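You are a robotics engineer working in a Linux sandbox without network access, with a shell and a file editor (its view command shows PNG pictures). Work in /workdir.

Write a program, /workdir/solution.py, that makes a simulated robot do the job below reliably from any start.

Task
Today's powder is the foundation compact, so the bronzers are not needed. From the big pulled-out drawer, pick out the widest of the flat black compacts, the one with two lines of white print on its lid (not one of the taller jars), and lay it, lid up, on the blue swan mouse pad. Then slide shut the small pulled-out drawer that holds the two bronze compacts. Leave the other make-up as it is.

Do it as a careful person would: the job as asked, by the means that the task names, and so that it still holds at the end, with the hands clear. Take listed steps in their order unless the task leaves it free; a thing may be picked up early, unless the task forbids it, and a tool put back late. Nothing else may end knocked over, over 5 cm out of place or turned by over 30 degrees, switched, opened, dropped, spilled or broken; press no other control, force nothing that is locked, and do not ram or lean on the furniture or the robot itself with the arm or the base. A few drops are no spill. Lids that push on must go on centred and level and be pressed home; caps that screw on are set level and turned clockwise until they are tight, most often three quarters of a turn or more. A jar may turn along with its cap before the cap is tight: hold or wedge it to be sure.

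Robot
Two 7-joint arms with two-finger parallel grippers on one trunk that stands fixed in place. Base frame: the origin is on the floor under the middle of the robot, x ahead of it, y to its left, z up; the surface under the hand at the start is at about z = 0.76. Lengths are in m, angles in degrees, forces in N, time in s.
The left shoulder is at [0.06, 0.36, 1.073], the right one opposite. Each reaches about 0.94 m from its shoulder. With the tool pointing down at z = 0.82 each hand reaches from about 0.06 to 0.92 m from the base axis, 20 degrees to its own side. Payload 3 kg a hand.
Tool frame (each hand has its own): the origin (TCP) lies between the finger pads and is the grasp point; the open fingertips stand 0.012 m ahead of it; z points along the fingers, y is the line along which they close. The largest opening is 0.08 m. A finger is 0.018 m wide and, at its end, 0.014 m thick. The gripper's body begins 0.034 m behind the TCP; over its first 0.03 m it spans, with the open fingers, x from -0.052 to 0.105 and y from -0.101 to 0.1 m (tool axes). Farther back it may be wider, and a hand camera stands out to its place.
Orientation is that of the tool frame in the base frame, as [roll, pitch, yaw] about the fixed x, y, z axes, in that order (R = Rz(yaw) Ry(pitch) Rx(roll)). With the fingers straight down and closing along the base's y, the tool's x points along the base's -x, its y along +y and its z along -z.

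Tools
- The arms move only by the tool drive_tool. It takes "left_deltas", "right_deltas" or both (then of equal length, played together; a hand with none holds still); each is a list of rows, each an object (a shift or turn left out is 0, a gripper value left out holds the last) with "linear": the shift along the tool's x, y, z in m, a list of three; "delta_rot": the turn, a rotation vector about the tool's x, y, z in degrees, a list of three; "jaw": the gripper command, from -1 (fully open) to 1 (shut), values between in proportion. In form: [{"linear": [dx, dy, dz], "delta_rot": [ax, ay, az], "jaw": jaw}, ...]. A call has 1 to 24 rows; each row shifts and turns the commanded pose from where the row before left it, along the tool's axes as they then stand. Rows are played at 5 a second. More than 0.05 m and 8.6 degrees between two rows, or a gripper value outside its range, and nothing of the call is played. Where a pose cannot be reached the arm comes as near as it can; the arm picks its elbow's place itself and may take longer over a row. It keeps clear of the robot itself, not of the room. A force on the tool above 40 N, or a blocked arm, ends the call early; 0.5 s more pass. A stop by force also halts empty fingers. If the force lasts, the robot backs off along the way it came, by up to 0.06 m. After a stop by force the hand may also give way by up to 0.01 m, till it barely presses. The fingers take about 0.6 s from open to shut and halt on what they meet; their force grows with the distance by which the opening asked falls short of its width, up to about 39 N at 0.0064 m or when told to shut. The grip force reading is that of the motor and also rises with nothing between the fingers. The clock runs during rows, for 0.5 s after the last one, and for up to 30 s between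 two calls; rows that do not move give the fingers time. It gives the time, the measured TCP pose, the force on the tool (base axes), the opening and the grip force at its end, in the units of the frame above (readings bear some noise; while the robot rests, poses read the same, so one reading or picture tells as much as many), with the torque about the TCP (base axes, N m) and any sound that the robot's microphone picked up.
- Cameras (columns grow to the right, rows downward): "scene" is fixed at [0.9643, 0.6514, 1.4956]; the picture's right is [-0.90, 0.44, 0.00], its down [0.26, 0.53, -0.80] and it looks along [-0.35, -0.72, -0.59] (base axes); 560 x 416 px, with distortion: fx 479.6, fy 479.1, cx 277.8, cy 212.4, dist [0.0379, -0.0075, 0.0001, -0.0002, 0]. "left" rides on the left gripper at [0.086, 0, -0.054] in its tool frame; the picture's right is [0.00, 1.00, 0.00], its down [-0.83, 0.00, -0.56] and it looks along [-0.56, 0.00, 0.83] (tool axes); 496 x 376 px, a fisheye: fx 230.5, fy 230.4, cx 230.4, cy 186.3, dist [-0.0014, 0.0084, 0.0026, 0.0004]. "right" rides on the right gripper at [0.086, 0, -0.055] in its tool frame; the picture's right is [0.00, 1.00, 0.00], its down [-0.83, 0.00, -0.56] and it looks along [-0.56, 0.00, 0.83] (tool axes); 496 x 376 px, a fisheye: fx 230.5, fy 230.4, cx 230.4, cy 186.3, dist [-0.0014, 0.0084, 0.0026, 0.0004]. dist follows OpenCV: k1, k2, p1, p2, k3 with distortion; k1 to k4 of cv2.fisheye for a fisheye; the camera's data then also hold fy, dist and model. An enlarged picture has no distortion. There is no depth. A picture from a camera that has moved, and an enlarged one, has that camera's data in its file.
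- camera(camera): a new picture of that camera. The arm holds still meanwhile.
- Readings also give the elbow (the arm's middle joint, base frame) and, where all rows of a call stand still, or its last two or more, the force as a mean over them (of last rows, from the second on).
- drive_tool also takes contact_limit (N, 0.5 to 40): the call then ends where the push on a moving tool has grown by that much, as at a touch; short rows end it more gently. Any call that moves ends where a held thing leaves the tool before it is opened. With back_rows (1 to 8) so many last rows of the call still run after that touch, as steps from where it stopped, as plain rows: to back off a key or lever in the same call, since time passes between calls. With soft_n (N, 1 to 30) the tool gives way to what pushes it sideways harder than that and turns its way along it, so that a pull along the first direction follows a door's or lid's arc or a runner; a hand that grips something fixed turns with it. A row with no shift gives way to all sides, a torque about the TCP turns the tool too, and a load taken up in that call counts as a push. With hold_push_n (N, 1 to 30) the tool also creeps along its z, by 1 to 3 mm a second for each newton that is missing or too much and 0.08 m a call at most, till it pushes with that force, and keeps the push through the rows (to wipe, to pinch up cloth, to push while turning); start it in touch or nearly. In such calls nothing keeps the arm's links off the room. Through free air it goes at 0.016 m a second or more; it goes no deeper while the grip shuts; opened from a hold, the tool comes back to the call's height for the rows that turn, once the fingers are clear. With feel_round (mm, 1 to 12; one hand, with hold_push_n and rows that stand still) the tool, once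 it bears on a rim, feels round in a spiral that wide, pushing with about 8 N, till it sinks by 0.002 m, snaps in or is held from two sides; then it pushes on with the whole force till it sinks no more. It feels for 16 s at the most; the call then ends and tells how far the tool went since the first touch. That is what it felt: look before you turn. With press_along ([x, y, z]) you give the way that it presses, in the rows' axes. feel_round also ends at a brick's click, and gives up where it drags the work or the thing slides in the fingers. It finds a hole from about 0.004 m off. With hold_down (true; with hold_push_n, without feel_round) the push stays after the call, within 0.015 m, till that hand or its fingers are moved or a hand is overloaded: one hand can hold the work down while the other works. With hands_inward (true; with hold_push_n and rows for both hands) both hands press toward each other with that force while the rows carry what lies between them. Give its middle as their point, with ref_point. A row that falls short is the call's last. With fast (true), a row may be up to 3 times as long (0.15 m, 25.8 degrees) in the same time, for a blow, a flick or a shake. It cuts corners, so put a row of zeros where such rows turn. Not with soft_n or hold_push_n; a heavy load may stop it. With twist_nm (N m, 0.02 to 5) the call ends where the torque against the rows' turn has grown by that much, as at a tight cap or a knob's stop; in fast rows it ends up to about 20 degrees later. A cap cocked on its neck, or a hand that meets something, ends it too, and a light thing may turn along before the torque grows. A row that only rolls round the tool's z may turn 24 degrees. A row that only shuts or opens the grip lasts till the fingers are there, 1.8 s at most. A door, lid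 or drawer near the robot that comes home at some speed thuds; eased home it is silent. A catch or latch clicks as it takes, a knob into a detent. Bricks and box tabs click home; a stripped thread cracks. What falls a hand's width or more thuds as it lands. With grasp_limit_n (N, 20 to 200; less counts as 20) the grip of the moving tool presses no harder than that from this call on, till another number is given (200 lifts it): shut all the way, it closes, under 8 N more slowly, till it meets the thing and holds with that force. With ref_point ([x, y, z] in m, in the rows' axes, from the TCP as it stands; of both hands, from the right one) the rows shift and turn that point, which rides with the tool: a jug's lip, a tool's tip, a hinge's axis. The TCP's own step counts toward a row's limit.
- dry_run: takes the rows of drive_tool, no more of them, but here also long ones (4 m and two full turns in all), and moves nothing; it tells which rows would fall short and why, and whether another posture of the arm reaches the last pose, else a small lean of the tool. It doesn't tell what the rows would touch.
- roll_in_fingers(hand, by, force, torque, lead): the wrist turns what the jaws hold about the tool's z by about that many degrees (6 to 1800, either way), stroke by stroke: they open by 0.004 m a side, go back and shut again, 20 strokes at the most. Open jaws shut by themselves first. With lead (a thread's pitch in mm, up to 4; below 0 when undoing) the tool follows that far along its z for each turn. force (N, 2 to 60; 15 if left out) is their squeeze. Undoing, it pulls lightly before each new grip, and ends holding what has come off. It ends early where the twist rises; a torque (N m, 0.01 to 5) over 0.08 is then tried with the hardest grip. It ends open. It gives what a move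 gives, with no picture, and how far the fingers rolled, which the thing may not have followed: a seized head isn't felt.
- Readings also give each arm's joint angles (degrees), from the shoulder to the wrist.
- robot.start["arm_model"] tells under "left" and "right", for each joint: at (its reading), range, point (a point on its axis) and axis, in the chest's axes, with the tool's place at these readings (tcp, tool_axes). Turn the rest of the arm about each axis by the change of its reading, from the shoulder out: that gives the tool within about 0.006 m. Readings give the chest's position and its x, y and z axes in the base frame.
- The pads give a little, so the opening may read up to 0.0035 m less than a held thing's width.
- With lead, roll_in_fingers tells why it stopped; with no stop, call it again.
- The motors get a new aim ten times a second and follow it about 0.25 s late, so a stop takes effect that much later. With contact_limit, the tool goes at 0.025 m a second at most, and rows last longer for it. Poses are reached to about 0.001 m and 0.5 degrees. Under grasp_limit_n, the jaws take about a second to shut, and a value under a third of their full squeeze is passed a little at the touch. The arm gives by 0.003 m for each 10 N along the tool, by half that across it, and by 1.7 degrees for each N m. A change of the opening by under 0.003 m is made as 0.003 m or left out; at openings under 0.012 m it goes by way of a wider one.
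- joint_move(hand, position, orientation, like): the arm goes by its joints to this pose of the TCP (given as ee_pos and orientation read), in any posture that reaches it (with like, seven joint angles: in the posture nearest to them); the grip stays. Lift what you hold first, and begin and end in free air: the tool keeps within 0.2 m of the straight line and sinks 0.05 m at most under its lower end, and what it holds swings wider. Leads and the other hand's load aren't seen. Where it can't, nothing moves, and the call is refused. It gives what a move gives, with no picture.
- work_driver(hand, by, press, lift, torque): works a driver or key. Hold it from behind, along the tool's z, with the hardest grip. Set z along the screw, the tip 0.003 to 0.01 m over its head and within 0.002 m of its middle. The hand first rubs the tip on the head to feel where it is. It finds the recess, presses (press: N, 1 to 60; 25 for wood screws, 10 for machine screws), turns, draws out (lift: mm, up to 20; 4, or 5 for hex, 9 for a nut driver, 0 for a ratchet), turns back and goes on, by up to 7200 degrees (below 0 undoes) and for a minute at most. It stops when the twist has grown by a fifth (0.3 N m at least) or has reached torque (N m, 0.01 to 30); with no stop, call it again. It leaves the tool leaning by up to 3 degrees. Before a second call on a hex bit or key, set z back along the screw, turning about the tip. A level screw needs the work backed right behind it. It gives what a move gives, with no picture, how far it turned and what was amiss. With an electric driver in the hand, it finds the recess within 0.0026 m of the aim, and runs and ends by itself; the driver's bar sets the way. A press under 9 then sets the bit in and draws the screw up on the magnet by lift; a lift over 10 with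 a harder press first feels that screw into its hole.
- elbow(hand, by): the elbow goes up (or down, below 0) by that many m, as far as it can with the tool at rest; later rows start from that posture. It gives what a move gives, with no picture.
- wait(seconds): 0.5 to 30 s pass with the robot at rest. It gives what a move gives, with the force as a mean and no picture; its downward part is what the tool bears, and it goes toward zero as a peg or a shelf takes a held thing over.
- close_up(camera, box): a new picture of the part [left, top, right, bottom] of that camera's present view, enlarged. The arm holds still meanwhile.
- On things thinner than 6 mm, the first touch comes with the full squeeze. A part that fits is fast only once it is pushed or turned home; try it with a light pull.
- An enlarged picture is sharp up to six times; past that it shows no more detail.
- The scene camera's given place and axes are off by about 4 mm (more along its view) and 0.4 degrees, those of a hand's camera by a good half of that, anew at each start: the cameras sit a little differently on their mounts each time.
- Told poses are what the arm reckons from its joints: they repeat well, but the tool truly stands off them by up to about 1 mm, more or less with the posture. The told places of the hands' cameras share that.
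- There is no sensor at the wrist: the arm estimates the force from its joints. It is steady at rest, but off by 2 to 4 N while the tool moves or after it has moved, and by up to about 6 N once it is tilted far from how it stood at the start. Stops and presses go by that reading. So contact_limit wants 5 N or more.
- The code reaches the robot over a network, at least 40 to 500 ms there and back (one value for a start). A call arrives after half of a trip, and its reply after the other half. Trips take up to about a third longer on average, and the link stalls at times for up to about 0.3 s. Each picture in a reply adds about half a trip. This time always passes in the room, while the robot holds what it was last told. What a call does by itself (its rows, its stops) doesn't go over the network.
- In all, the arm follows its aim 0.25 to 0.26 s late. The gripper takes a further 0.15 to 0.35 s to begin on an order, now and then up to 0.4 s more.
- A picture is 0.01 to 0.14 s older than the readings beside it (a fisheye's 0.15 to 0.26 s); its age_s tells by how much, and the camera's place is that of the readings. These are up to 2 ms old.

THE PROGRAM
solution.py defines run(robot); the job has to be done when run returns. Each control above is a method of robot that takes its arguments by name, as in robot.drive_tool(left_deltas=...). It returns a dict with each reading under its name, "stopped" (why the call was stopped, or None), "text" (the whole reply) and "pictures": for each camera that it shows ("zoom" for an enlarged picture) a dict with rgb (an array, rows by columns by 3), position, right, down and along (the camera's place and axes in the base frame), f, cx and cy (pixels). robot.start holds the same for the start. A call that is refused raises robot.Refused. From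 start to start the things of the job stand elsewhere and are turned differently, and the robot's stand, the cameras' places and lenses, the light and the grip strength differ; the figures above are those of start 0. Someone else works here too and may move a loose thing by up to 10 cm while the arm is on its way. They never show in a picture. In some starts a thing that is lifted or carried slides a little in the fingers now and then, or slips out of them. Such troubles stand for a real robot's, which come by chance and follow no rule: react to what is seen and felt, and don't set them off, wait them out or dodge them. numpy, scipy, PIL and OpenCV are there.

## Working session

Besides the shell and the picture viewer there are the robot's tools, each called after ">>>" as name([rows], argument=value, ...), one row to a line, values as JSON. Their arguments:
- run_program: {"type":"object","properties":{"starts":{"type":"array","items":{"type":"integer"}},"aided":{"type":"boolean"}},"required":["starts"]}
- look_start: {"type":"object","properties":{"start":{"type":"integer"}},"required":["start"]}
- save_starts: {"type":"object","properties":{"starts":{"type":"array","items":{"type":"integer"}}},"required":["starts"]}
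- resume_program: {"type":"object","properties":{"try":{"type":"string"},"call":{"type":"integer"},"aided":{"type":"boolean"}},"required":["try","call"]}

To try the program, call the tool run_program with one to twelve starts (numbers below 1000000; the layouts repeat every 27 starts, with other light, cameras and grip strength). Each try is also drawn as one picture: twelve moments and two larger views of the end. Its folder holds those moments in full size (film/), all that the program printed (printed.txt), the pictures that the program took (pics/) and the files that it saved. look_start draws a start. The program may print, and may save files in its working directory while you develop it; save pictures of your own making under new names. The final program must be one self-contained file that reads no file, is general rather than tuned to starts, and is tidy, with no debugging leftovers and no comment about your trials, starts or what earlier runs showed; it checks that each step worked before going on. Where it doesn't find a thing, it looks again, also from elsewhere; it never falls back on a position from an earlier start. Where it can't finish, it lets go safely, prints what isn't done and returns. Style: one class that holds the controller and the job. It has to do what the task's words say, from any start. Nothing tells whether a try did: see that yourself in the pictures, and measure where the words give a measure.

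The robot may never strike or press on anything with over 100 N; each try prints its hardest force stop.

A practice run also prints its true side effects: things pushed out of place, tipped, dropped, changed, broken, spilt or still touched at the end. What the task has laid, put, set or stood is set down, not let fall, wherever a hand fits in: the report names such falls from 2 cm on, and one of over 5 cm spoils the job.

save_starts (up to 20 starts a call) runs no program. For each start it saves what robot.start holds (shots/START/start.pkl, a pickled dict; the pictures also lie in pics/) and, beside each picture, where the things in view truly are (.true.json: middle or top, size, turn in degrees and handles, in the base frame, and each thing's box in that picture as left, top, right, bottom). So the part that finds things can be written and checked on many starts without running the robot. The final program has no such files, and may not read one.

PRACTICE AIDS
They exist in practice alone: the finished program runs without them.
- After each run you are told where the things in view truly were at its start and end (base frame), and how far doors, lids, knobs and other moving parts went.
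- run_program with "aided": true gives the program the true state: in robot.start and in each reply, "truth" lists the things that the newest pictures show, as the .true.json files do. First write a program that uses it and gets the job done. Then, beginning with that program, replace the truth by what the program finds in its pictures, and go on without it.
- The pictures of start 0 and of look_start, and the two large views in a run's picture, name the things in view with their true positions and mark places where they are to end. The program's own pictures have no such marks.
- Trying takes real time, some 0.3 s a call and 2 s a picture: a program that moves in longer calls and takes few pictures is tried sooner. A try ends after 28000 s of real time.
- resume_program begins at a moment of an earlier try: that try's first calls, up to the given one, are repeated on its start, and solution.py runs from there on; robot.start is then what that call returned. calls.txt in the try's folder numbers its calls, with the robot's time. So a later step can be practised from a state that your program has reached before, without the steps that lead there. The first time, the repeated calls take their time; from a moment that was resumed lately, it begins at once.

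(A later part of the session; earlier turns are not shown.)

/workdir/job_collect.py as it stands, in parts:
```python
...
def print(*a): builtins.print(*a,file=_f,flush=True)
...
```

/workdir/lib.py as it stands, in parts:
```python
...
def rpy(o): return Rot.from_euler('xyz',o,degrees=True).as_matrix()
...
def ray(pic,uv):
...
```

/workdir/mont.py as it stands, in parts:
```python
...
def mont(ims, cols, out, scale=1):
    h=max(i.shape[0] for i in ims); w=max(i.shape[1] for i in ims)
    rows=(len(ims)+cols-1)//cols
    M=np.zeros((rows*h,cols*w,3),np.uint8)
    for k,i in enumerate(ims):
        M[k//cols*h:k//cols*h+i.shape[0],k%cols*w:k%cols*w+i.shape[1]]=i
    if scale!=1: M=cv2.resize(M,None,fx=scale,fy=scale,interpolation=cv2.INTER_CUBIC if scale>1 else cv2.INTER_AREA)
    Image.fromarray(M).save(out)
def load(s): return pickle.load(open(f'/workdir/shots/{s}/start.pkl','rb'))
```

View /workdir/v/t11.png

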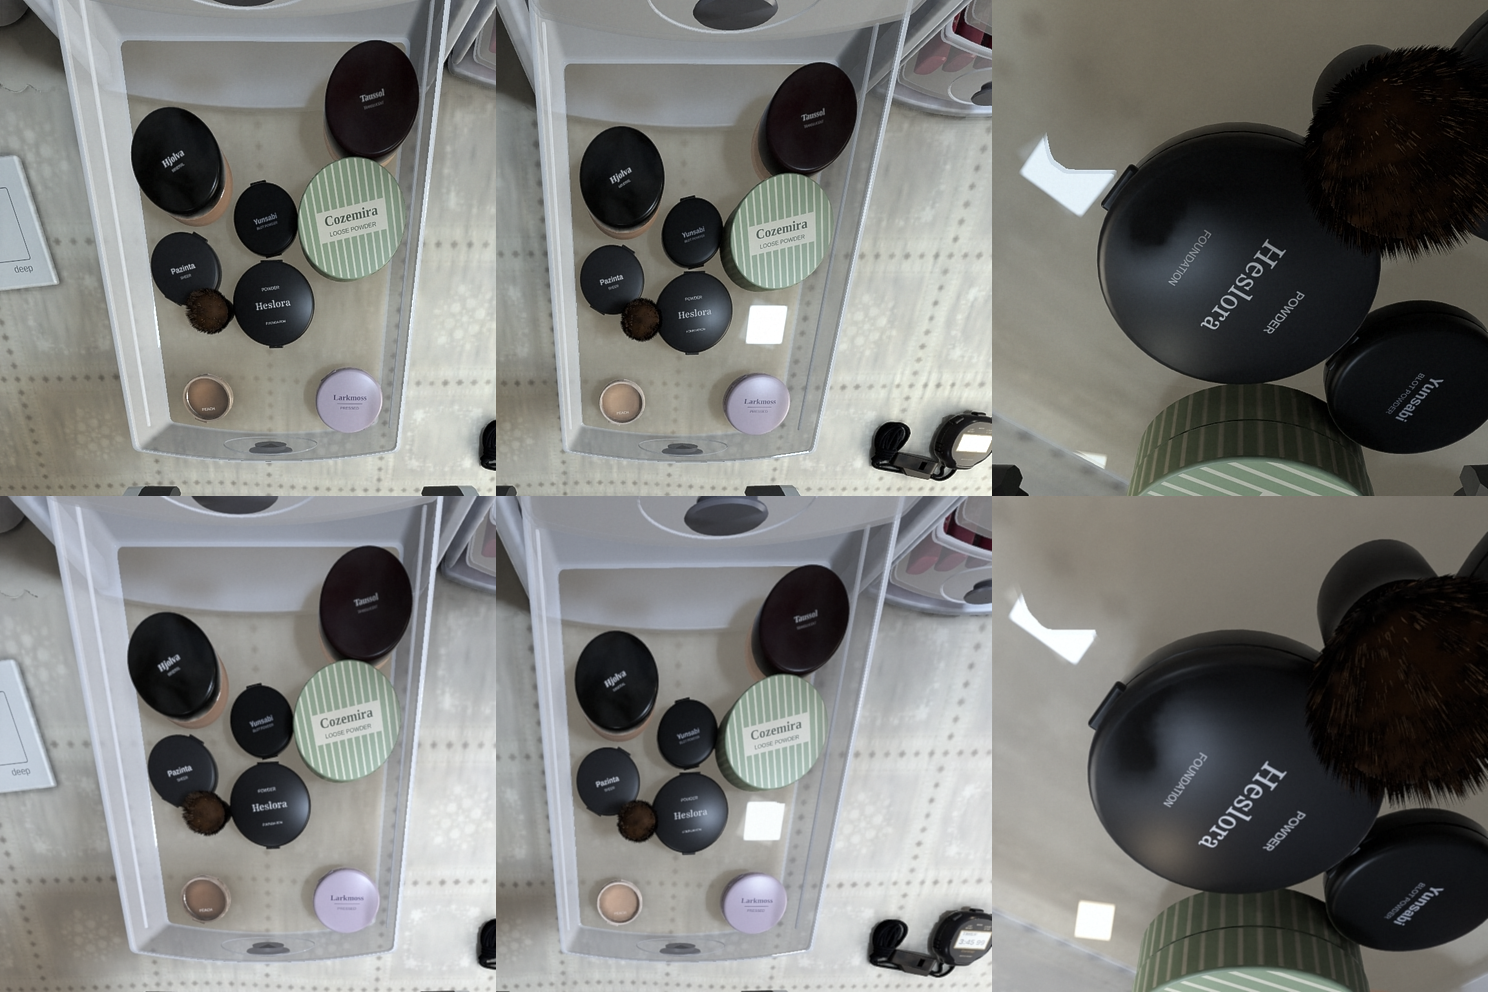

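```bash
cd /workdir && cat > /tmp/a.py <<'E'
import sys; sys.path.insert(0,'/workdir')
from lib import *; from mont import *
ims=[]
for s in (10,3):
    L=pickle.load(open(f'runs/011_start{s}/log.pkl','rb')); D={t:p for t,c,p,st in L}
    ims+=[D[k]['rgb'] for k in ('H0','H0z','H1z')]
    ims+=[D[k]['rgb'] for k in ('S','calL','calR')]
mont(ims,3,'v/t11b.png',0.85)
E
python3 /tmp/a.py
```

```text
(no output)
```

View /workdir/v/t11b.png

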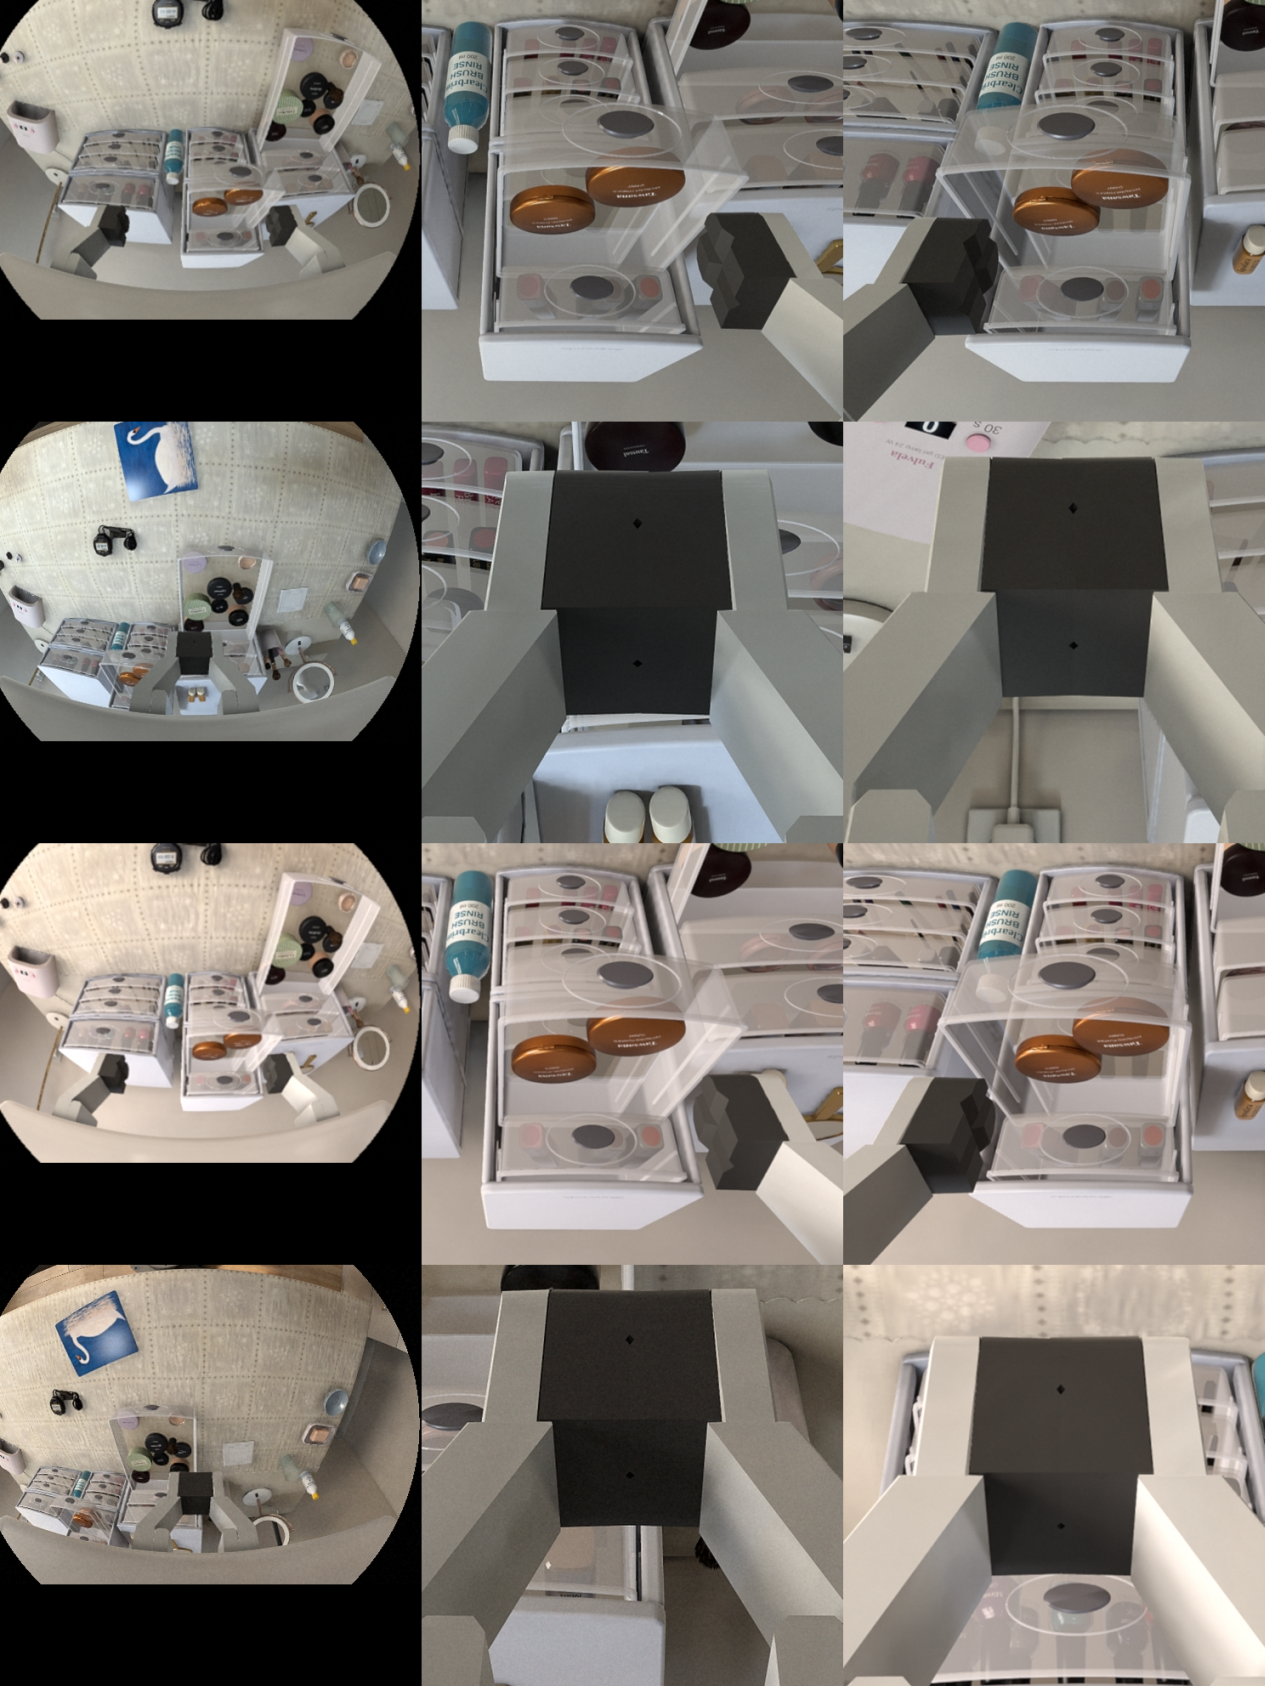

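```bash
cd /workdir && ls runs/011_start10 runs/011_start10/pics && cat runs/011_start10/pics/*zoom*.json | head -c 900; cat > /tmp/a.py <<'E'
import sys,glob; sys.path.insert(0,'/workdir')
from lib import *; from mont import *
np.set_printoptions(precision=2,suppress=True,linewidth=160)
rows=[]
for f in sorted(glob.glob('runs/00[89]_*/log.pkl')+glob.glob('runs/011_*/log.pkl')):
    L=pickle.load(open(f,'rb'))
    for t,c,p,st in L:
        if t in('calL','calR'):
            h='left' if t=='calL' else 'right'
            P=np.array(st[h+'_ee_pos']); R=rpy(st[h+'_orientation'])
            g=cv2.GaussianBlur(p['rgb'].astype(np.float32).mean(2),(0,0),1.5)
            bg=cv2.medianBlur(g.astype(np.uint8),31).astype(np.float32)
            dark=(bg<0.55*np.percentile(g,75))
            n,lab,stt,cen=cv2.connectedComponentsWithStats(cv2.erode(dark.astype(np.uint8),np.ones((41,41))))
            k=lab[248,248]
            d=(bg-g)*(lab==k)
            pts=[]
            for i in range(2):
                y,x=np.unravel_index(d.argmax(),d.shape); w=np.maximum(d[y-8:y+9,x-8:x+9]-0.3*d[y,x],0); yy,xx=np.mgrid[y-8:y+9,x-8:x+9]
                pts.append(((w*xx).sum()/w.sum(),(w*yy).sum()/w.sum(),d[y,x])); d[max(0,y-30):y+30,max(0,x-30):x+30]=0
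            pts.sort(key=lambda a:a[1]); pts=np.array(pts)
            o=R.T@(np.array(p['position'])-P); dr=ray(p,pts[:,:2])@R
            a=o+dr[0]*(0.009-o[0])/dr[0,0]; b=o+dr[1]*(-0.006-o[2])/dr[1,2]
            print(f[5:16],t,o*1e3,a*1e3,b*1e3,pts[:,2],d.max().round(1),st[h+'_opening'],round(p['f']),np.degrees(np.arccos(dr[0]@dr[1])).round(3))
E
python3 /tmp/a.py
```

```text
runs/011_start10:
calls.txt
film
film.png
log.pkl
pics
printed.txt
solution.py
trace.txt

runs/011_start10/pics:
000_left.json
000_left.png
000_right.json
000_right.png
000_scene.json
000_scene.png
002_right.json
002_right.png
003_zoom.json
003_zoom.png
006_left.json
006_left.png
007_zoom.json
007_zoom.png
011_left.json
011_left.png
012_zoom.json
012_zoom.png
014_left.json
014_left.png
015_zoom.json
015_zoom.png
019_left.json
019_left.png
020_zoom.json
020_zoom.png
025_right.json
025_right.png
026_zoom.json
026_zoom.png
029_right.json
029_right.png
030_zoom.json
030_zoom.png
{"position": [0.3341, -0.4999, 1.2556], "right": [-0.0027, 1.0, 0.0036], "down": [0.8271, 0.0002, 0.562], "along": [0.562, 0.0045, -0.8271], "f": 1110.2, "cx": 255.9, "cy": -248.8, "age_s": 0.17}{"position": [0.3649, 0.1496, 1.2553], "right": [-0.0047, 1.0, 0.0004], "down": [0.8292, 0.0036, 0.5589], "along": [0.5589, 0.0029, -0.8292], "f": 1113.0, "cx": 261.5, "cy": -243.9, "age_s": 0.196}{"position": [0.7179, 0.1962, 1.0892], "right": [0.0059, -1.0, -0.0015], "down": [-0.9547, -0.0061, 0.2976], "along": [-0.2976, -0.0003, -0.9547], "f": 303.0, "cx": 302.7, "cy": 403.7, "age_s": 0.207}{"position": [0.7173, 0.2849, 1.089], "right": [0.003, -1.0, -0.0018], "down": [-0.955, -0.0035, 0.2966], "along": [-0.2966, 0.0007, -0.955], "f": 287.1, "cx": 136.2, "cy": 407.5, "age_s": 0.175}{"position": [0.6661, 0.2837, 0.9175], "right":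 [0.7419, 0.6705, -0.0007], "down": [0.5521, -0.6104, 0.568], "alo008_start4/ calR [ 85.6   -0.15 -56.35] [ 9.   -1.46  2.13] [-1.12 -1.41 -6.  ] [24.01 24.91] 1.6 0.0 1119 7.221
008_start4/ calL [ 85.99   0.05 -54.9 ] [9.   0.1  1.87] [-1.8  0.1 -6. ] [21.88 21.05] 7.6 0.0 1112 7.289
009_start1/ calR [ 85.71  -0.05 -55.5 ] [9.   2.15 4.02] [ 1.87  2.17 -6.  ] [36.42 33.76] 2.3 0.0 1114 7.247
009_start1/ calL [ 85.3    0.14 -55.15] [ 9.   -0.56  1.49] [-1.2  -0.55 -6.  ] [38.55 28.18] 9.8 0.0 1114 6.985
009_start19 calR [ 85.41  -0.4  -55.6 ] [9.   0.24 0.5 ] [-3.86  0.23 -6.  ] [26.28 32.71] 2.5 0.0 1119 7.232
009_start19 calL [ 85.99   0.1  -55.2 ] [9.   2.43 2.7 ] [-16.34   6.89  -6.  ] [29.03 35.68] 28.6 0.0 1112 11.438
009_start2/ calR [ 85.8    0.14 -55.1 ] [ 9.   -1.67  4.14] [ 2.27 -1.63 -6.  ] [30.59 48.49] 1.9 0.0 1114 7.196
009_start2/ calL [ 84.51   0.29 -55.54] [ 9.    2.53 -0.01] [-3.9   2.62 -6.  ] [27.83 27.64] 1.8 0.0 1119 7.068
009_start3/ calR [ 85.8    0.55 -56.05] [9.   0.4  1.57] [-1.32  0.47 -6.  ] [44.78 26.83] 2.2 0.0 1119 7.004
009_start3/ calL [ 86.1   -0.11 -54.8 ] [ 9.   -0.09  6.86] [ 6.26 -0.02 -6.  ] [30.21 19.39] 14.4 0.0 1112 7.214
009_start5/ calR [ 86.1   -0.25 -55.2 ] [ 9.   -0.32 -0.04] [-5.14 -0.31 -6.  ] [32.91 35.81] 2.7 0.0 1112 7.248
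009_start5/ calL [ 85.3   -0.   -55.05] [9.   3.39 3.97] [ 2.56  3.27 -6.  ] [26.6  23.66] 1.3 0.0 1114 7.06
009_start6/ calR [ 85.5   0.3 -55.4] [ 9.   -1.01  1.11] [-2.32 -1.07 -6.  ] [30.76 47.88] 2.5 0.0 1119 7.094
009_start6/ calL [ 85.31   0.14 -55.1 ] [ 9.   -1.64  2.37] [-0.5  -1.61 -6.  ] [27.3  26.69] 7.6 0.0 1112 7.205
009_start7/ calR [ 85.7    0.24 -55.4 ] [ 9.   -0.2   0.83] [-3.36 -0.19 -6.  ] [27.25 22.45] 1.6 0.0 1119 7.231
009_start7/ calL [ 86.2   -0.1  -55.65] [ 9.   -0.61  3.37] [ 1.27 -0.65 -6.  ] [31.04 23.4 ] 1.7 0.0 1114 7.085
009_start8/ calR [ 85.51   0.24 -55.3 ] [ 9.   -0.99  0.68] [-3.68 -1.03 -6.  ] [37.07 27.95] 2.3 0.0 1114 7.259
009_start8/ calL [ 85.62  -0.4  -55.4 ] [9.   0.3  3.61] [ 0.55  0.24 -6.  ] [32.42 23.68] 8.8 0.0 1112 7.461
011_start10 calR [ 85.9    0.49 -55.3 ] [9.   1.39 5.39] [ 4.04  1.4  -6.  ] [32.78 38.79] 1.8 0.0 1110 7.22
011_start10 calL [ 85.19   0.7  -55.1 ] [9.   0.14 3.86] [ 1.63  0.19 -6.  ] [29.17 26.86] 13.5 0.0 1113 7.297
011_start13 calR [ 85.7    0.59 -54.95] [9.   2.18 2.17] [-0.29  2.23 -6.  ] [32.72 33.55] 6.7 0.0 1112 7.022
011_start13 calL [ 84.8   -0.1  -55.35] [ 9.   -1.34 -0.29] [-4.82 -1.37 -6.  ] [33.39 32.54] 13.4 0.0 1114 7.156
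011_start3/ calR [ 85.7    0.45 -55.85] [9.   0.26 1.61] [-1.2   0.33 -6.  ] [45.17 26.83] 2.5 0.0 1119 6.996
011_start3/ calL [ 86.1   -0.41 -54.75] [ 9.   -0.44  6.8 ] [ 6.19 -0.38 -6.  ] [29.85 19.82] 12.7 0.0 1106 7.214
011_start5/ calR [ 86.1   -0.25 -55.2 ] [ 9.   -0.32 -0.04] [-5.14 -0.31 -6.  ] [32.91 35.81] 2.7 0.0 1112 7.248
011_start5/ calL [ 85.2   -0.   -55.05] [9.   3.38 3.89] [ 2.46  3.27 -6.  ] [26.6  23.66] 1.3 0.0 1114 7.06
```

```bash
cd /workdir && cat > /tmp/a.py <<'E'
import sys,glob; sys.path.insert(0,'/workdir')
from lib import *; from mont import *
s=load(3)
print(s.keys())
m=s['arm_model']['left']; print(m if not isinstance(m,dict) else {k:v for k,v in m.items()})
seen=set()
for f in sorted(glob.glob('runs/*/log.pkl')):
    for t,c,p,st in pickle.load(open(f,'rb')):
        if st and 'text' in st and ('reach' in st['text'] or st.get('stopped')) and st['text'][:200] not in seen and len(seen)<3:
            seen.add(st['text'][:200]); print(f,t,st['text'][:700],'\n')
for t in s['truth']:
    print(t['name'],t.get('centre',t.get('top')),t.get('size'))
E
python3 /tmp/a.py | cut -c1-1800
```

```text
dict_keys(['stopped', 'text', 'time', 'left_ee_pos', 'left_orientation', 'left_wrist_force', 'left_moment', 'left_opening', 'left_grip_force', 'left_joint angles', 'left_elbow', 'right_ee_pos', 'right_orientation', 'right_wrist_force', 'right_moment', 'right_opening', 'right_grip_force', 'right_joint angles', 'right_elbow', 'chest position', 'chest axes', 'pictures', 'arm_model'])
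{'at': [13.35, -13.94, 8.92, 108.38, 2.39, 85.49, 22.05], 'range': [[-164.0, 164.0], [-99.0, 99.0], [-164.0, 164.0], [6.0, 174.0], [-164.0, 164.0], [-33.0, 179.0], [-209.0, 119.0]], 'point': [[0.06, 0.36, 0.0], [0.06, 0.36, 0.0], [-0.0141, 0.3776, 0.3067], [0.0599, 0.3469, 0.3263], [0.4202, 0.1992, 0.3778], [0.4202, 0.1992, 0.3778], [0.5016, 0.1661, 0.2706]], 'axis': [[0.0, 0.0, -1.0], [0.2308, 0.973, 0.0], [0.2344, -0.0556, -0.9705], [0.3745, 0.9265, 0.0374], [-0.9253, 0.3708, 0.0801], [0.3716, 0.9284, -0.0041], [0.0029, 0.0033, 1.0]], 'slides': [False, False, False, False, False, False, False], 'tcp': [0.5013, 0.1658, 0.1706], 'tool_axes': [[-1.0, -0.004, 0.003], [-0.0041, 1.0, -0.0033], [-0.0029, -0.0033, -1.0]]}
runs/004_start0/log.pkl v0 time: 2.2
left_ee_pos: [0.7458, 0.2048, 1.0979]
left_orientation: [179.9, -16.3, -179.8]
left_wrist_force: [0.1, 0.6, -1.2]
left_moment: [-0.12, -0.01, -0.07]
left_opening: 0.0799
left_grip_force: 0.0
left_joint angles: [9.5, 54.0, 6.8, 29.1, -1.7, 112.8, 14.0]
left_elbow: [0.3579, 0.2999, 1.1918]
left hand out of reach, approached as far as the arm can: row 6 (row 6: the arm is stretched; short by 0.005 m and 0.0 degrees)
right_ee_pos: [0.6272, -0.2911, 1.1791]
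right_orientation: [-180.0, 0.0, 179.9]
right_wrist_force: [-1.5, -0.2, 0.5]
right_moment: [0.15, -0.18, -0.01]
right_opening: 0.0799
right_grip_force: 0.1
right_joint angles: [4.6, 1.5, 2.4, 100.7, -0.1, 77.8, 7.1]
right_elbow: [0.1 

runs/004_start0/log.pkl d0 time: 17.5
left_ee_pos: [0.5489, 0.351, 1.1988]
left_orientation: [-179.9, 0.1, 179.9]
left_wrist_force: [0.2, 0.1, -1.3]
left_moment: [-0.09, 0.03, 0.09]
left_opening: 0.0799
left_grip_force: 0.2
left_joint angles: [5.2, -13.3, -3.7, 114.5, -0.7, 78.6, 1.6]
left_elbow: [0.068, 0.3649, 1.399]
right_ee_pos: [0.7335, -0.129, 1.2235]
right_orientation: [-179.9, 0.0, 179.9]
right_wrist_force: [-1.9, -3.1, -0.7]
right_moment: [0.32, -0.29, -0.01]
right_opening: 0.0799
right_grip_force: 0.0
right_joint angles: [17.0, 46.5, 6.6, 25.1, -5.1, 108.5, 20.0]
right_elbow: [0.3299, -0.267, 1.231]
right hand out of reach, approached as far as the arm can: row 6 (row 6: the arm is stretched; short by 0.024  

runs/008_start4/log.pkl lost time: 27.5
left_ee_pos: [0.5353, -0.1948, 0.8766]
left_orientation: [179.8, 0.0, 120.4]
left_wrist_force: [0.4, -1.4, 0.3]
left_moment: [0.09, 0.11, -0.13]
left_opening: 0.0259
left_grip_force: 0.5
left_joint angles: [38.6, 45.9, 14.5, 80.2, -12.9, 55.4, -3.4]
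left_elbow: [0.2679, 0.1681, 1.2351]
right_ee_pos: [0.3495, -0.7499, 1.2504]
right_orientation: [-180.0, 0.0, -179.9]
right_wrist_force: [0.4, -0.2, -0.7]
right_moment: [-0.1, 0.06, 0.11]
right_opening: 0.0
right_grip_force: 26.4
right_joint angles: [-16.5, -15.7, -31.4, 106.6, -8.1, 86.9, -46.6]
right_elbow: [0.0311, -0.3959, 1.3961]
left joints allow a turn about the tool's z of: [220.0, -140.0]
chest position: [0.0002, 0.0001, 1.073 
Traceback (most recent call last):
  File "/tmp/a.py", line 11, in <module>
    for t in s['truth']:
             ~^^^^^^^^^
KeyError: 'truth'
```

```bash
cd /workdir && cat > /tmp/a.py <<'E'
import sys,glob; sys.path.insert(0,'/workdir')
from lib import *; from mont import *
L=pickle.load(open('runs/011_start3/log.pkl','rb')); T=L[-1][2]
C=np.array(T['large black compact']['centre'])
for n,t in T.items():
    p=np.array(t.get('centre',t.get('top')))
    print(n,'|','c' if 'centre' in t else 't',np.round((p-[C[0],C[1],0])*1e3).astype(int).tolist(),np.round(np.array(t.get('size',[0]))*1e3).astype(int).tolist(),t.get('yaw'), [np.round((np.array(h)-[C[0],C[1],0])*1e3).astype(int).tolist() for h in t.get('handles',[])] or '')
ims=[load(s)['pictures']['scene']['rgb'] for s in (3,10,13,20)]
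mont(ims,2,'v/sc.png')
E
python3 /tmp/a.py | cut -c1-200
```

```text
large black compact | c [0, 0, 778] [77, 77, 11] -88.0 
swan mouse pad | t [-348, -145, 764] [180, 150] -75.0 
upper narrow unit middle drawer | c [134, -231, 1008] [0] None [[20, -226, 1015]]
```

View /workdir/v/sc.png

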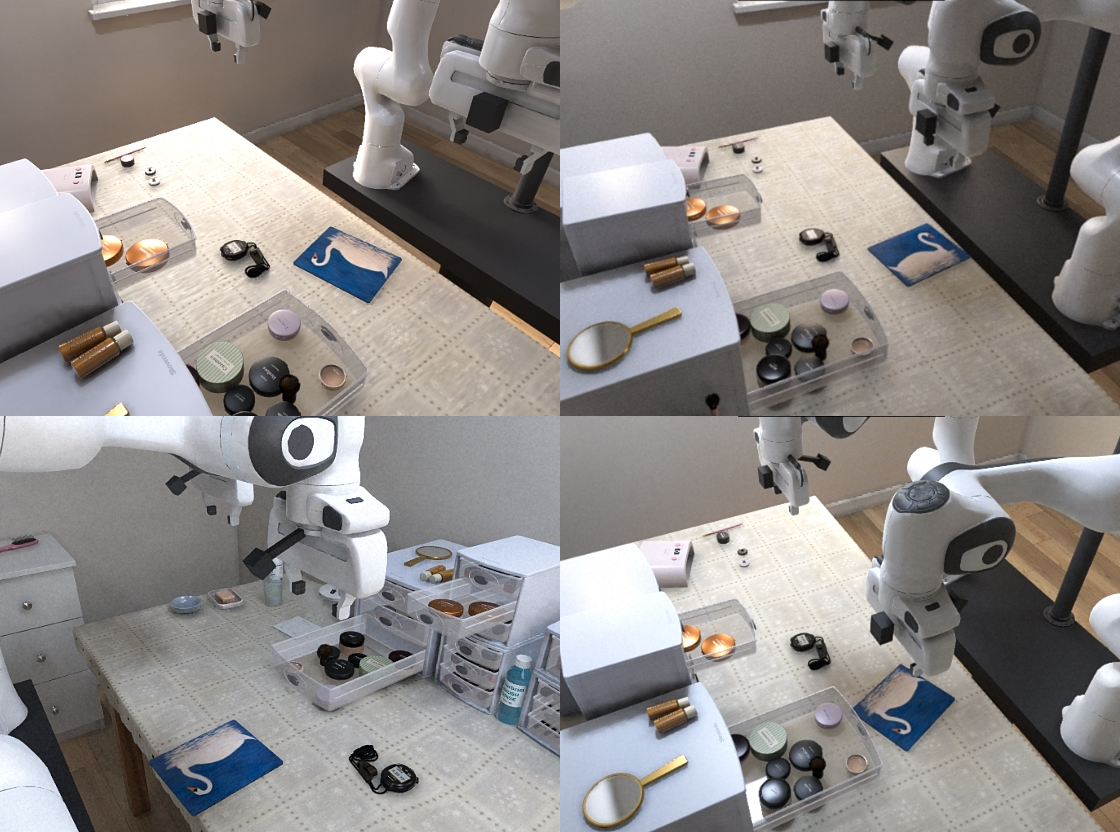

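```bash
mkdir -p /workdir/parts && cd /workdir/parts && cat > 00_head.py <<'E'
"""Lay the widest flat black compact on the blue mouse pad, then shut the bronzers' drawer.

A pose is [x, y, z, yaw, lean]: the TCP in the base frame, the heading of the hand, and how far
the fingers lean from straight down toward that heading (metres and degrees).
"""
import itertools

import cv2
import numpy as np
from scipy import ndimage
from scipy.spatial.transform import Rotation


class MakeUpJob:
    TABLE = 0.76
    SHOULDER = {"left": np.array([0.06, 0.36, 1.073]), "right": np.array([0.06, -0.36, 1.073])}
    MAX_STRETCH = 0.712
    # The two notches between the shut finger pads, in the tool frame.
    NOTCHES = np.array([[0.009, 0.0, 0.003], [0.0, 0.0, -0.006]])

    def __init__(self, robot):
        self.robot = robot
        self.state = robot.start
        self.aim = {hand: self.measured(hand) for hand in self.SHOULDER}
        self.lens_shift = {hand: np.zeros(3) for hand in self.SHOULDER}
E
cat > 10_arm.py <<'E'

    # ------------------------------------------------------------------ arms

    @staticmethod
    def rotation(yaw, lean):
        turn = Rotation.from_euler("ZY", [yaw, -lean], degrees=True).as_matrix()
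        return turn @ np.diag([-1.0, 1.0, -1.0])

    def measured(self, hand):
        angles = self.state[hand + "_orientation"]
        return (np.array(self.state[hand + "_ee_pos"]),
                Rotation.from_euler("xyz", angles, degrees=True).as_matrix())

    def bearing(self, hand, point):
        away = np.asarray(point[:2]) - self.SHOULDER[hand][:2]
        return np.degrees(np.arctan2(away[1], away[0]))

    def pose(self, hand):
        """The commanded pose, its yaw counted the way that the wrist is wound."""
        position, axes = self.aim[hand]
        yaw = np.arctan2(-axes[0, 1], axes[1, 1])
        lean = np.arctan2(axes[:2, 2] @ [np.cos(yaw), np.sin(yaw)], -axes[2, 2])
        wound = self.bearing(hand, position) + self.state[hand + "_joint angles"][6]
        yaw = wound + (np.degrees(yaw) - wound + 180) % 360 - 180
        return np.array([*position, yaw, np.degrees(lean)])

    def reaches(self, hand, pose):
        """Whether the arm is long enough for the pose and the wrist can wind to it."""
        along = self.rotation(*pose[3:])[:, 2]
        wrist = np.asarray(pose[:3]) - 0.207 * along - self.SHOULDER[hand]
        stretch = np.hypot(np.linalg.norm(np.cross(wrist, along)) - 0.088, wrist @ along)
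        return stretch <= self.MAX_STRETCH and -185 <= pose[3] - self.bearing(hand, pose) <= 95

    def move(self, hand, *poses, step=0.04, jaw=None, **options):
        """Drive in straight lines through the poses. Returns why it stopped early, or None."""
        start, path = self.pose(hand), []
        for end in np.array(poses, float):
            count = max(np.linalg.norm(end[:3] - start[:3]) / step,
                        np.linalg.norm(end[3:] - start[3:]) / 7.5, 1)
            path += list(np.linspace(start, end, int(np.ceil(count)) + 1)[1:])
            start = end
        for first in range(0, len(path), 24):
            rows = []
            for pose in path[first:first + 24]:
                position, axes = self.aim[hand]
                self.aim[hand] = pose[:3], self.rotation(*pose[3:])
                turn = Rotation.from_matrix(axes.T @ self.aim[hand][1]).as_rotvec(degrees=True)
                rows.append({"linear": (axes.T @ (pose[:3] - position)).tolist(),
                             "delta_rot": turn.tolist()})
            if jaw is not None:
                rows[0]["jaw"] = jaw
            self.state = self.robot.drive_tool(**{hand + "_deltas": rows}, **options)
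            if self.state["stopped"]:
                self.aim[hand] = self.measured(hand)
                return self.state["stopped"]
        return None

    def set_jaw(self, hand, jaw):
        self.state = self.robot.drive_tool(**{hand + "_deltas": [{"jaw": jaw}]})
E
cat > 20_cam.py <<'E'

    # --------------------------------------------------------------- cameras

    @staticmethod
    def camera_axes(view):
        return np.array([view["right"], view["down"], view["along"]])

    def project(self, view, points):
        """Pixels of base-frame points."""
        local = (np.asarray(points) - view["position"]) @ self.camera_axes(view).T
        off_axis = np.hypot(local[..., 0], local[..., 1]) + 1e-12
        k = view.get("dist")
        if view.get("model") == "fisheye":
            angle = np.arctan2(off_axis, local[..., 2])
            radius = angle * np.polyval([k[3], k[2], k[1], k[0], 1], angle ** 2)
        else:
            radius = off_axis / np.maximum(local[..., 2], 1e-6)
            if k is not None:
                radius = radius * np.polyval([k[4], k[1], k[0], 1], np.minimum(radius ** 2, 1))
        focal = [view["f"], view.get("fy", view["f"])]
        return local[..., :2] * (radius / off_axis)[..., None] * focal + [view["cx"], view["cy"]]

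    def rays(self, view, pixels):
        """Unit directions through pixels of a close-up, which has no distortion."""
        flat = (np.asarray(pixels, float) - [view["cx"], view["cy"]]) / view["f"]
        rays = np.concatenate([flat, np.ones_like(flat[..., :1])], -1) @ self.camera_axes(view)
        return rays / np.linalg.norm(rays, axis=-1, keepdims=True)

    @staticmethod
    def meet(origins, rays):
        """The point nearest to all the lines, and its largest distance from one of them."""
        across = [np.eye(3) - np.outer(ray, ray) for ray in rays]
        point = np.linalg.solve(sum(across), sum(a @ o for a, o in zip(across, origins)))
        return point, max(np.linalg.norm(a @ (point - o)) for a, o in zip(across, origins))

    def corrected(self, camera, view):
        shift = self.aim[camera][1] @ self.lens_shift[camera] if camera in self.aim else 0.0
        return dict(view, position=np.array(view["position"]) + shift)

    def picture(self, camera):
        return self.corrected(camera, self.robot.camera(camera=camera)["pictures"][camera])

    def close_up(self, hand, point, half):
        """An enlarged picture of what lies within half metres of the point."""
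        mount, axes = self.mount[hand], self.aim[hand][1]
        ray = axes.T @ (point - self.aim[hand][0]) - mount["position"]
        middle = self.project(mount, mount["position"] + ray)
        reach = mount["f"] * np.arctan(half / np.linalg.norm(ray))
        size = mount["rgb"].shape[1::-1]
        box = np.clip([middle - reach, middle + reach], 0, size).round().astype(int)
        reply = self.robot.close_up(camera=hand, box=box.ravel().tolist())
        return self.corrected(hand, reply["pictures"]["zoom"])

    def mounted(self, hand):
        """The hand's camera as it sits in the tool frame."""
        view, (position, axes) = self.state["pictures"][hand], self.measured(hand)
        turned = {key: axes.T @ view[key] for key in ("right", "down", "along")}
        return dict(view, position=axes.T @ (view["position"] - position), **turned)

    def calibrate(self, hand):
        """Find where the camera truly sits from the notches between the shut finger pads."""
        view = self.close_up(hand, self.aim[hand][0], 0.019)
        view = dict(view, **{key: self.mount[hand][key] for key in ("position", "right", "down", "along")})
        grey = cv2.GaussianBlur(view["rgb"].mean(2).astype(np.float32), (0, 0), 1.5)
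        around = cv2.medianBlur(grey.astype(np.uint8), 31).astype(np.float32)
        plain = cv2.blur(np.maximum(grey - around, 0), (41, 41)) < 2
        dips = np.maximum(around - grey, 0) * plain
        expected = self.project(view, self.NOTCHES)
        gap = int(expected[1, 1] - expected[0, 1])
        paired = np.minimum(dips[:-gap], ndimage.maximum_filter(dips, (25, 7))[gap:])
        row, column = np.unravel_index(paired.argmax(), paired.shape)
        if paired[row, column] < 6 or np.abs([column, row] - expected[0]).max() > 110:
            return
        pixels = []
        for top in (row - 18, row + gap - 18):
            patch = dips[top:top + 37, column - 18:column + 19]
            weights = np.maximum(patch - 0.4 * patch.max(), 0)
            pixels.append(np.add(ndimage.center_of_mass(weights)[::-1], [column - 18, top]))
        place, _ = self.meet(self.NOTCHES, self.rays(view, pixels))
        if np.linalg.norm(place - view["position"]) < 0.012:
            self.lens_shift[hand] = place - view["position"]
E
python3 - <<'E'
import re
p='/workdir/parts/00_head.py'; s=open(p).read()
s=s.replace("        self.lens_shift =","        self.mount = {hand: self.mounted(hand) for hand in self.SHOULDER}\n        self.lens_shift =")
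open(p,'w').write(s)
E
cd /workdir && cat > rec.py <<'E'


# ---- development only
import pickle, builtins
class Rec:
    def __init__(s, robot):
        s.r = robot; s.start = robot.start; s.Refused = robot.Refused; s.log = [('start', {}, robot.start)]
    def __getattr__(s, n):
        def f(**k):
            r = getattr(s.r, n)(**k); s.log.append((n, k, r)); return r
        return f
    def save(s): pickle.dump(s.log, open('rec.pkl', 'wb'))
E
cat > job.py <<'E'
def run(robot):
    r=Rec(robot); j=MakeUpJob(r); T={t['name']:t for t in robot.start['truth']}
    C=np.array(T['large black compact']['centre']); out={'T':T}
    j.move('right',[0.40,-0.50,1.2,0,0],jaw=1); j.calibrate('right'); out['SR']=j.picture('right')
    j.move('left',[0.40,0.15,1.2,0,0],jaw=1); j.calibrate('left'); out['S']=j.picture('left'); out['scene']=j.picture('scene')
    print(j.lens_shift)
    yaw=j.bearing('left',C)-160; R=j.rotation(yaw,-17); out['tri']=[]
    for a in (180,60,-60):
        cam=np.array([C[0]+0.05*np.cos(np.radians(a)),C[1]+0.05*np.sin(np.radians(a)),1.15])
        j.move('left',[*(cam-R@j.mount['left']['position']),yaw,-17],jaw=-1)
        out['tri'].append(j.close_up('left',C,0.17))
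    lean=11 if C[0]>0.8 else 0
    j.move('left',[C[0]-0.04,C[1],1.0,-48,lean]); j.move('left',[C[0],C[1],0.787+0.075,-48,lean])
    out['hover']=j.close_up('left',C+[0,0,0.014],0.06)
    j.state=robot.wait(seconds=0.5); out['hs']={k:v for k,v in j.state.items() if k!='pictures'}; out['aim']=j.aim
    out['hover2']=j.close_up('left',C+[0,0,0.014],0.06)
    if C[0]>0.8:
        d=robot.dry_run(left_deltas=[{'linear':[-0.2,0,0]}]); print({k:v for k,v in d.items()})
    pickle.dump(out,open('out.pkl','wb')); r.save()
E
cat parts/*.py rec.py job.py > solution.py && python3 -c "import solution"
```

```text
(no output)
```

>>> run_program(starts=[13], aided=true)

```text
start 13: the program ran to its end; ended at 19 s after 20 calls; force stops 0; side effects: none; picture: runs/012_start13/film.png
truly, at the start (base frame, m): large black compact middle [0.818, 0.025, 0.778], turned -88.0 degrees; swan mouse pad top [0.408, -0.077, 0.764], turned -176.0 degrees; upper narrow unit middle drawer middle [0.952, -0.206, 1.008], slid to 0.15 (shut 0.0, open 0.176)
truly, at the end (base frame, m): large black compact middle [0.818, 0.025, 0.778], turned -88.0 degrees; swan mouse pad top [0.408, -0.077, 0.764], turned -176.0 degrees; upper narrow unit middle drawer middle [0.952, -0.206, 1.008], slid to 0.15 (shut 0.0, open 0.176); kabuki brush middle [0.812, 0.077, 0.801], turned -90.0 degrees; large black compact lid middle [0.818, 0.025, 0.788], turned to -0.0 degrees (shut 0.0, open 115.0); striped powder box lid middle [0.883, -0.042, 0.8], turned -78.0 degrees; large unit bottom drawer middle [0.854, 0.03, 0.789], slid to 0.301 (shut 0.0, open 0.306); sunny bronzer compact middle [0.928, -0.177, 1.001], turned -78.0 degrees; sunny bronzer compact lid middle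 [0.928, -0.177, 1.011], turned to -0.0 degrees (shut 0.0, open 115.0); lilac compact lid middle [0.724, -0.051, 0.788], turned to -0.0 degrees (shut 0.0, open 115.0); lilac compact middle [0.724, -0.051, 0.778], turned -50.0 degrees; striped powder box middle [0.883, -0.042, 0.788], turned -78.0 degrees; small black compact lid middle [0.889, 0.03, 0.785], turned to -0.0 degrees (shut 0.0, open 115.0); perfume roller cap middle [1.031, -0.032, 1.009], turned 96.0 degrees; small black compact middle [0.889, 0.03, 0.777], turned 102.0 degrees; grey compact lid middle [0.849, 0.105, 0.786], turned to -0.0 degrees (shut 0.0, open 115.0)
truly, parts that move: upper narrow unit middle drawer slides from 0 (shut) to 176 (open) mm: 150 at the start, 150 to 150 on the way, 150 at the end; little peach compact lid turns from 0 (shut) to 115 (open) degrees: -0 at the start, -0 to -0 on the way, -0 at the end; lilac compact lid turns from 0 (shut) to 115 (open) degrees: -0 at the start, -0 to -0 on the way, -0 at the end; large black compact lid turns from 0 (shut) to 115 (open) degrees: -0 at the start, -0 to -0 on the way, -0 at the end; sunny bronzer compact lid turns from 0 (shut) to 115 (open) degrees: -0 at the start, -0 to -0 on the way, -0 at the end; large unit bottom drawer slides from 0 (shut) to 306 (open) mm: 301 at the start, 301 to 301 on the way, 301 at the end; grey compact lid turns from 0 (shut) to 115 (open) degrees: -0 at the start, -0 to -0 on the way, -0 at the end; small black compact lid turns from 0 (shut) to 115 (open) degrees: -0 at the start, -0 to -0 on the way, -0 at the end
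.008], 'handles': [[0.838, -0.201, 1.015]], 'moves': 'slides', 'axis': [-1.0, 0.04, 0.0], 'now': 0.15, 'shut_open': [0.0, 0.176]}, {'name': 'kabuki brush', 'centre': [0.812, 0.077, 0.801], 'size': [0.04, 0.038, 0.057], 'yaw': -90.0, 'tilt': 0, 'foot_top_z': [0.772, 0.83]}, {'name': 'large black compact lid', 'centre': [0.818, 0.025, 0.788], 'handles': [[0.779, 0.023, 0.786]], 'moves': 'turns', 'axis': [-0.03, 1.0, 0.0], 'pivot': [0.855, 0.026, 0.784], 'now': -0.0, 'shut_open': [0.0, 115.0]}, {'name': 'striped powder box lid', 'centre': [0.883, -0.042, 0.8], 'size': [0.088, 0.088, 0.016], 'yaw': -78.0, 'tilt': 0, 'foot_top_z': [0.792, 0.808]}, {'name': 'large unit bottom drawer', 'centre': [0.854, 0.03, 0.789], 'handles': [[0.674, 0.03, 0.8]], 'moves': 'slides', 'axis': [-1.0, 0.0, 0.0], 'now': 0.301, 'shut_open': [0.0, 0.306]}, {'name': 'sunny bronzer compact', 'centre': [0.928, -0.177, 1.001], 'size': [0.073, 0.073, 0.011], 'yaw': -78.0, 'tilt': 0, 'foot_top_z': [0.996, 1.007]}, {'name': 'sunny bronzer compact lid', 'centre': [0.928, -0.177, 1.011], 'handles': [[0.892, -0.185, 1.009]], 'moves': 'turns', 'axis': [-0.21, 0.98, 0.0], 'pivot': [0.963, -0.169, 1.007], 'now': -0.0, 'shut_open': [0.0, 115.0]}, {'name': 'lilac compact lid', 'centre': [0.724, -0.051, 0.788], 'handles': [[0.697, -0.074, 0.786]], 'moves': 'turns', 'axis': [-0.64, 0.77, 0.0], 'pivot': [0.749, -0.03, 0.784], 'now': -0.0, 'shut_open': [0.0, 115.0]}, {'name': 'lilac compact', 'centre': [0.724, -0.051, 0.778], 'size': [0.069, 0.069, 0.011], 'yaw': -50.0, 'tilt': 0, 'foot_top_z': [0.772, 0.784]}, {'name': 'striped powder box', 'centre': [0.883, -0.042, 0.788], 'size': [0.086, 0.084, 0.032], 'yaw': -78.0, 'tilt': 0, 'foot_top_z': [0.772, 0.804]}, {'name': 'small black compact lid', 'centre': [0.889, 0.03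, 0.785], 'handles': [[0.917, 0.036, 0.784]], 'moves': 'turns', 'axis': [0.21, -0.98, 0.0], 'pivot': [0.863, 0.025, 0.782], 'now': -0.0, 'shut_open': [0.0, 115.0]}, {'name': 'perfume roller cap', 'centre': [1.031, -0.032, 1.009], 'size': [0.022, 0.022, 0.02], 'yaw': 96.0, 'tilt': 90, 'foot_top_z': [0.998, 1.02]}, {'name': 'small black compact', 'centre': [0.889, 0.03, 0.777], 'size': [0.057, 0.057, 0.009], 'yaw': 102.0, 'tilt': 0, 'foot_top_z': [0.772, 0.782]}, {'name': 'grey compact lid', 'centre': [0.849, 0.105, 0.786], 'handles': [[0.876, 0.089, 0.784]], 'moves': 'turns', 'axis': [-0.5, -0.87, 0.0], 'pivot': [0.822, 0.12, 0.782], 'now': -0.0, 'shut_open': [0.0, 115.0]}], 'pictures': {}}
```

```bash
cd /workdir && head -c 900 runs/012_start13/printed.txt; sed -i 's/print({k:v for k,v in d.items()})/pass/; s/    print(j.lens_shift)/    out["shift"]=j.lens_shift/' job.py && cat parts/*.py rec.py job.py > solution.py; cat > /tmp/a.py <<'E'
import sys,glob; sys.path.insert(0,'/workdir')
from lib import *; from mont import *
o=pickle.load(open('runs/012_start13/out.pkl','rb'))
mont([v['rgb'] for v in o['tri']]+[o['hover']['rgb'],o['S']['rgb'],o['SR']['rgb']],3,'v/a.png')
print([round(v['f']) for v in o['tri']],o['hover']['position'],o['hover2']['position'],o['hs']['left_ee_pos'],o['aim']['left'][0])
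E
python3 /tmp/a.py
```

```text
{'left': array([0.00325402, 0.00142516, 0.00018314]), 'right': array([ 0.00387442, -0.00200463, -0.00171752])}
{'stopped': None, 'text': 'every row is in reach', 'every row is in reach': '', 'truth': [{'name': 'large black compact', 'centre': [0.818, 0.025, 0.778], 'size': [0.077, 0.077, 0.011], 'yaw': -88.0, 'tilt': 0, 'foot_top_z': [0.772, 0.784]}, {'name': 'swan mouse pad', 'top': [0.408, -0.077, 0.764], 'size': [0.18, 0.15], 'yaw': -176.0}, {'name': 'upper narrow unit middle drawer', 'centre': [0.952, -0.206, 1.008], 'handles': [[0.838, -0.201, 1.015]], 'moves': 'slides', 'axis': [-1.0, 0.04, 0.0], 'now': 0.15, 'shut_open': [0.0, 0.176]}, {'name': 'kabuki brush', 'centre': [0.812, 0.077, 0.801], 'size': [0.04, 0.038, 0.057], 'yaw': -90.0, 'tilt': 0, 'foot_top_z': [0.772, 0.83]}, {'name': 'large black compact lid', 'centre': [0.818, 0.025, 0.788], 'handles': [[0.779, 0.023, 0.786]], '[416, 449, 455] [0.85174512 0.03590143 1.06309933] [0.85174512 0.03600143 1.06299933] [0.7894, -0.0071, 0.9949] [0.818 0.025 0.862]
```

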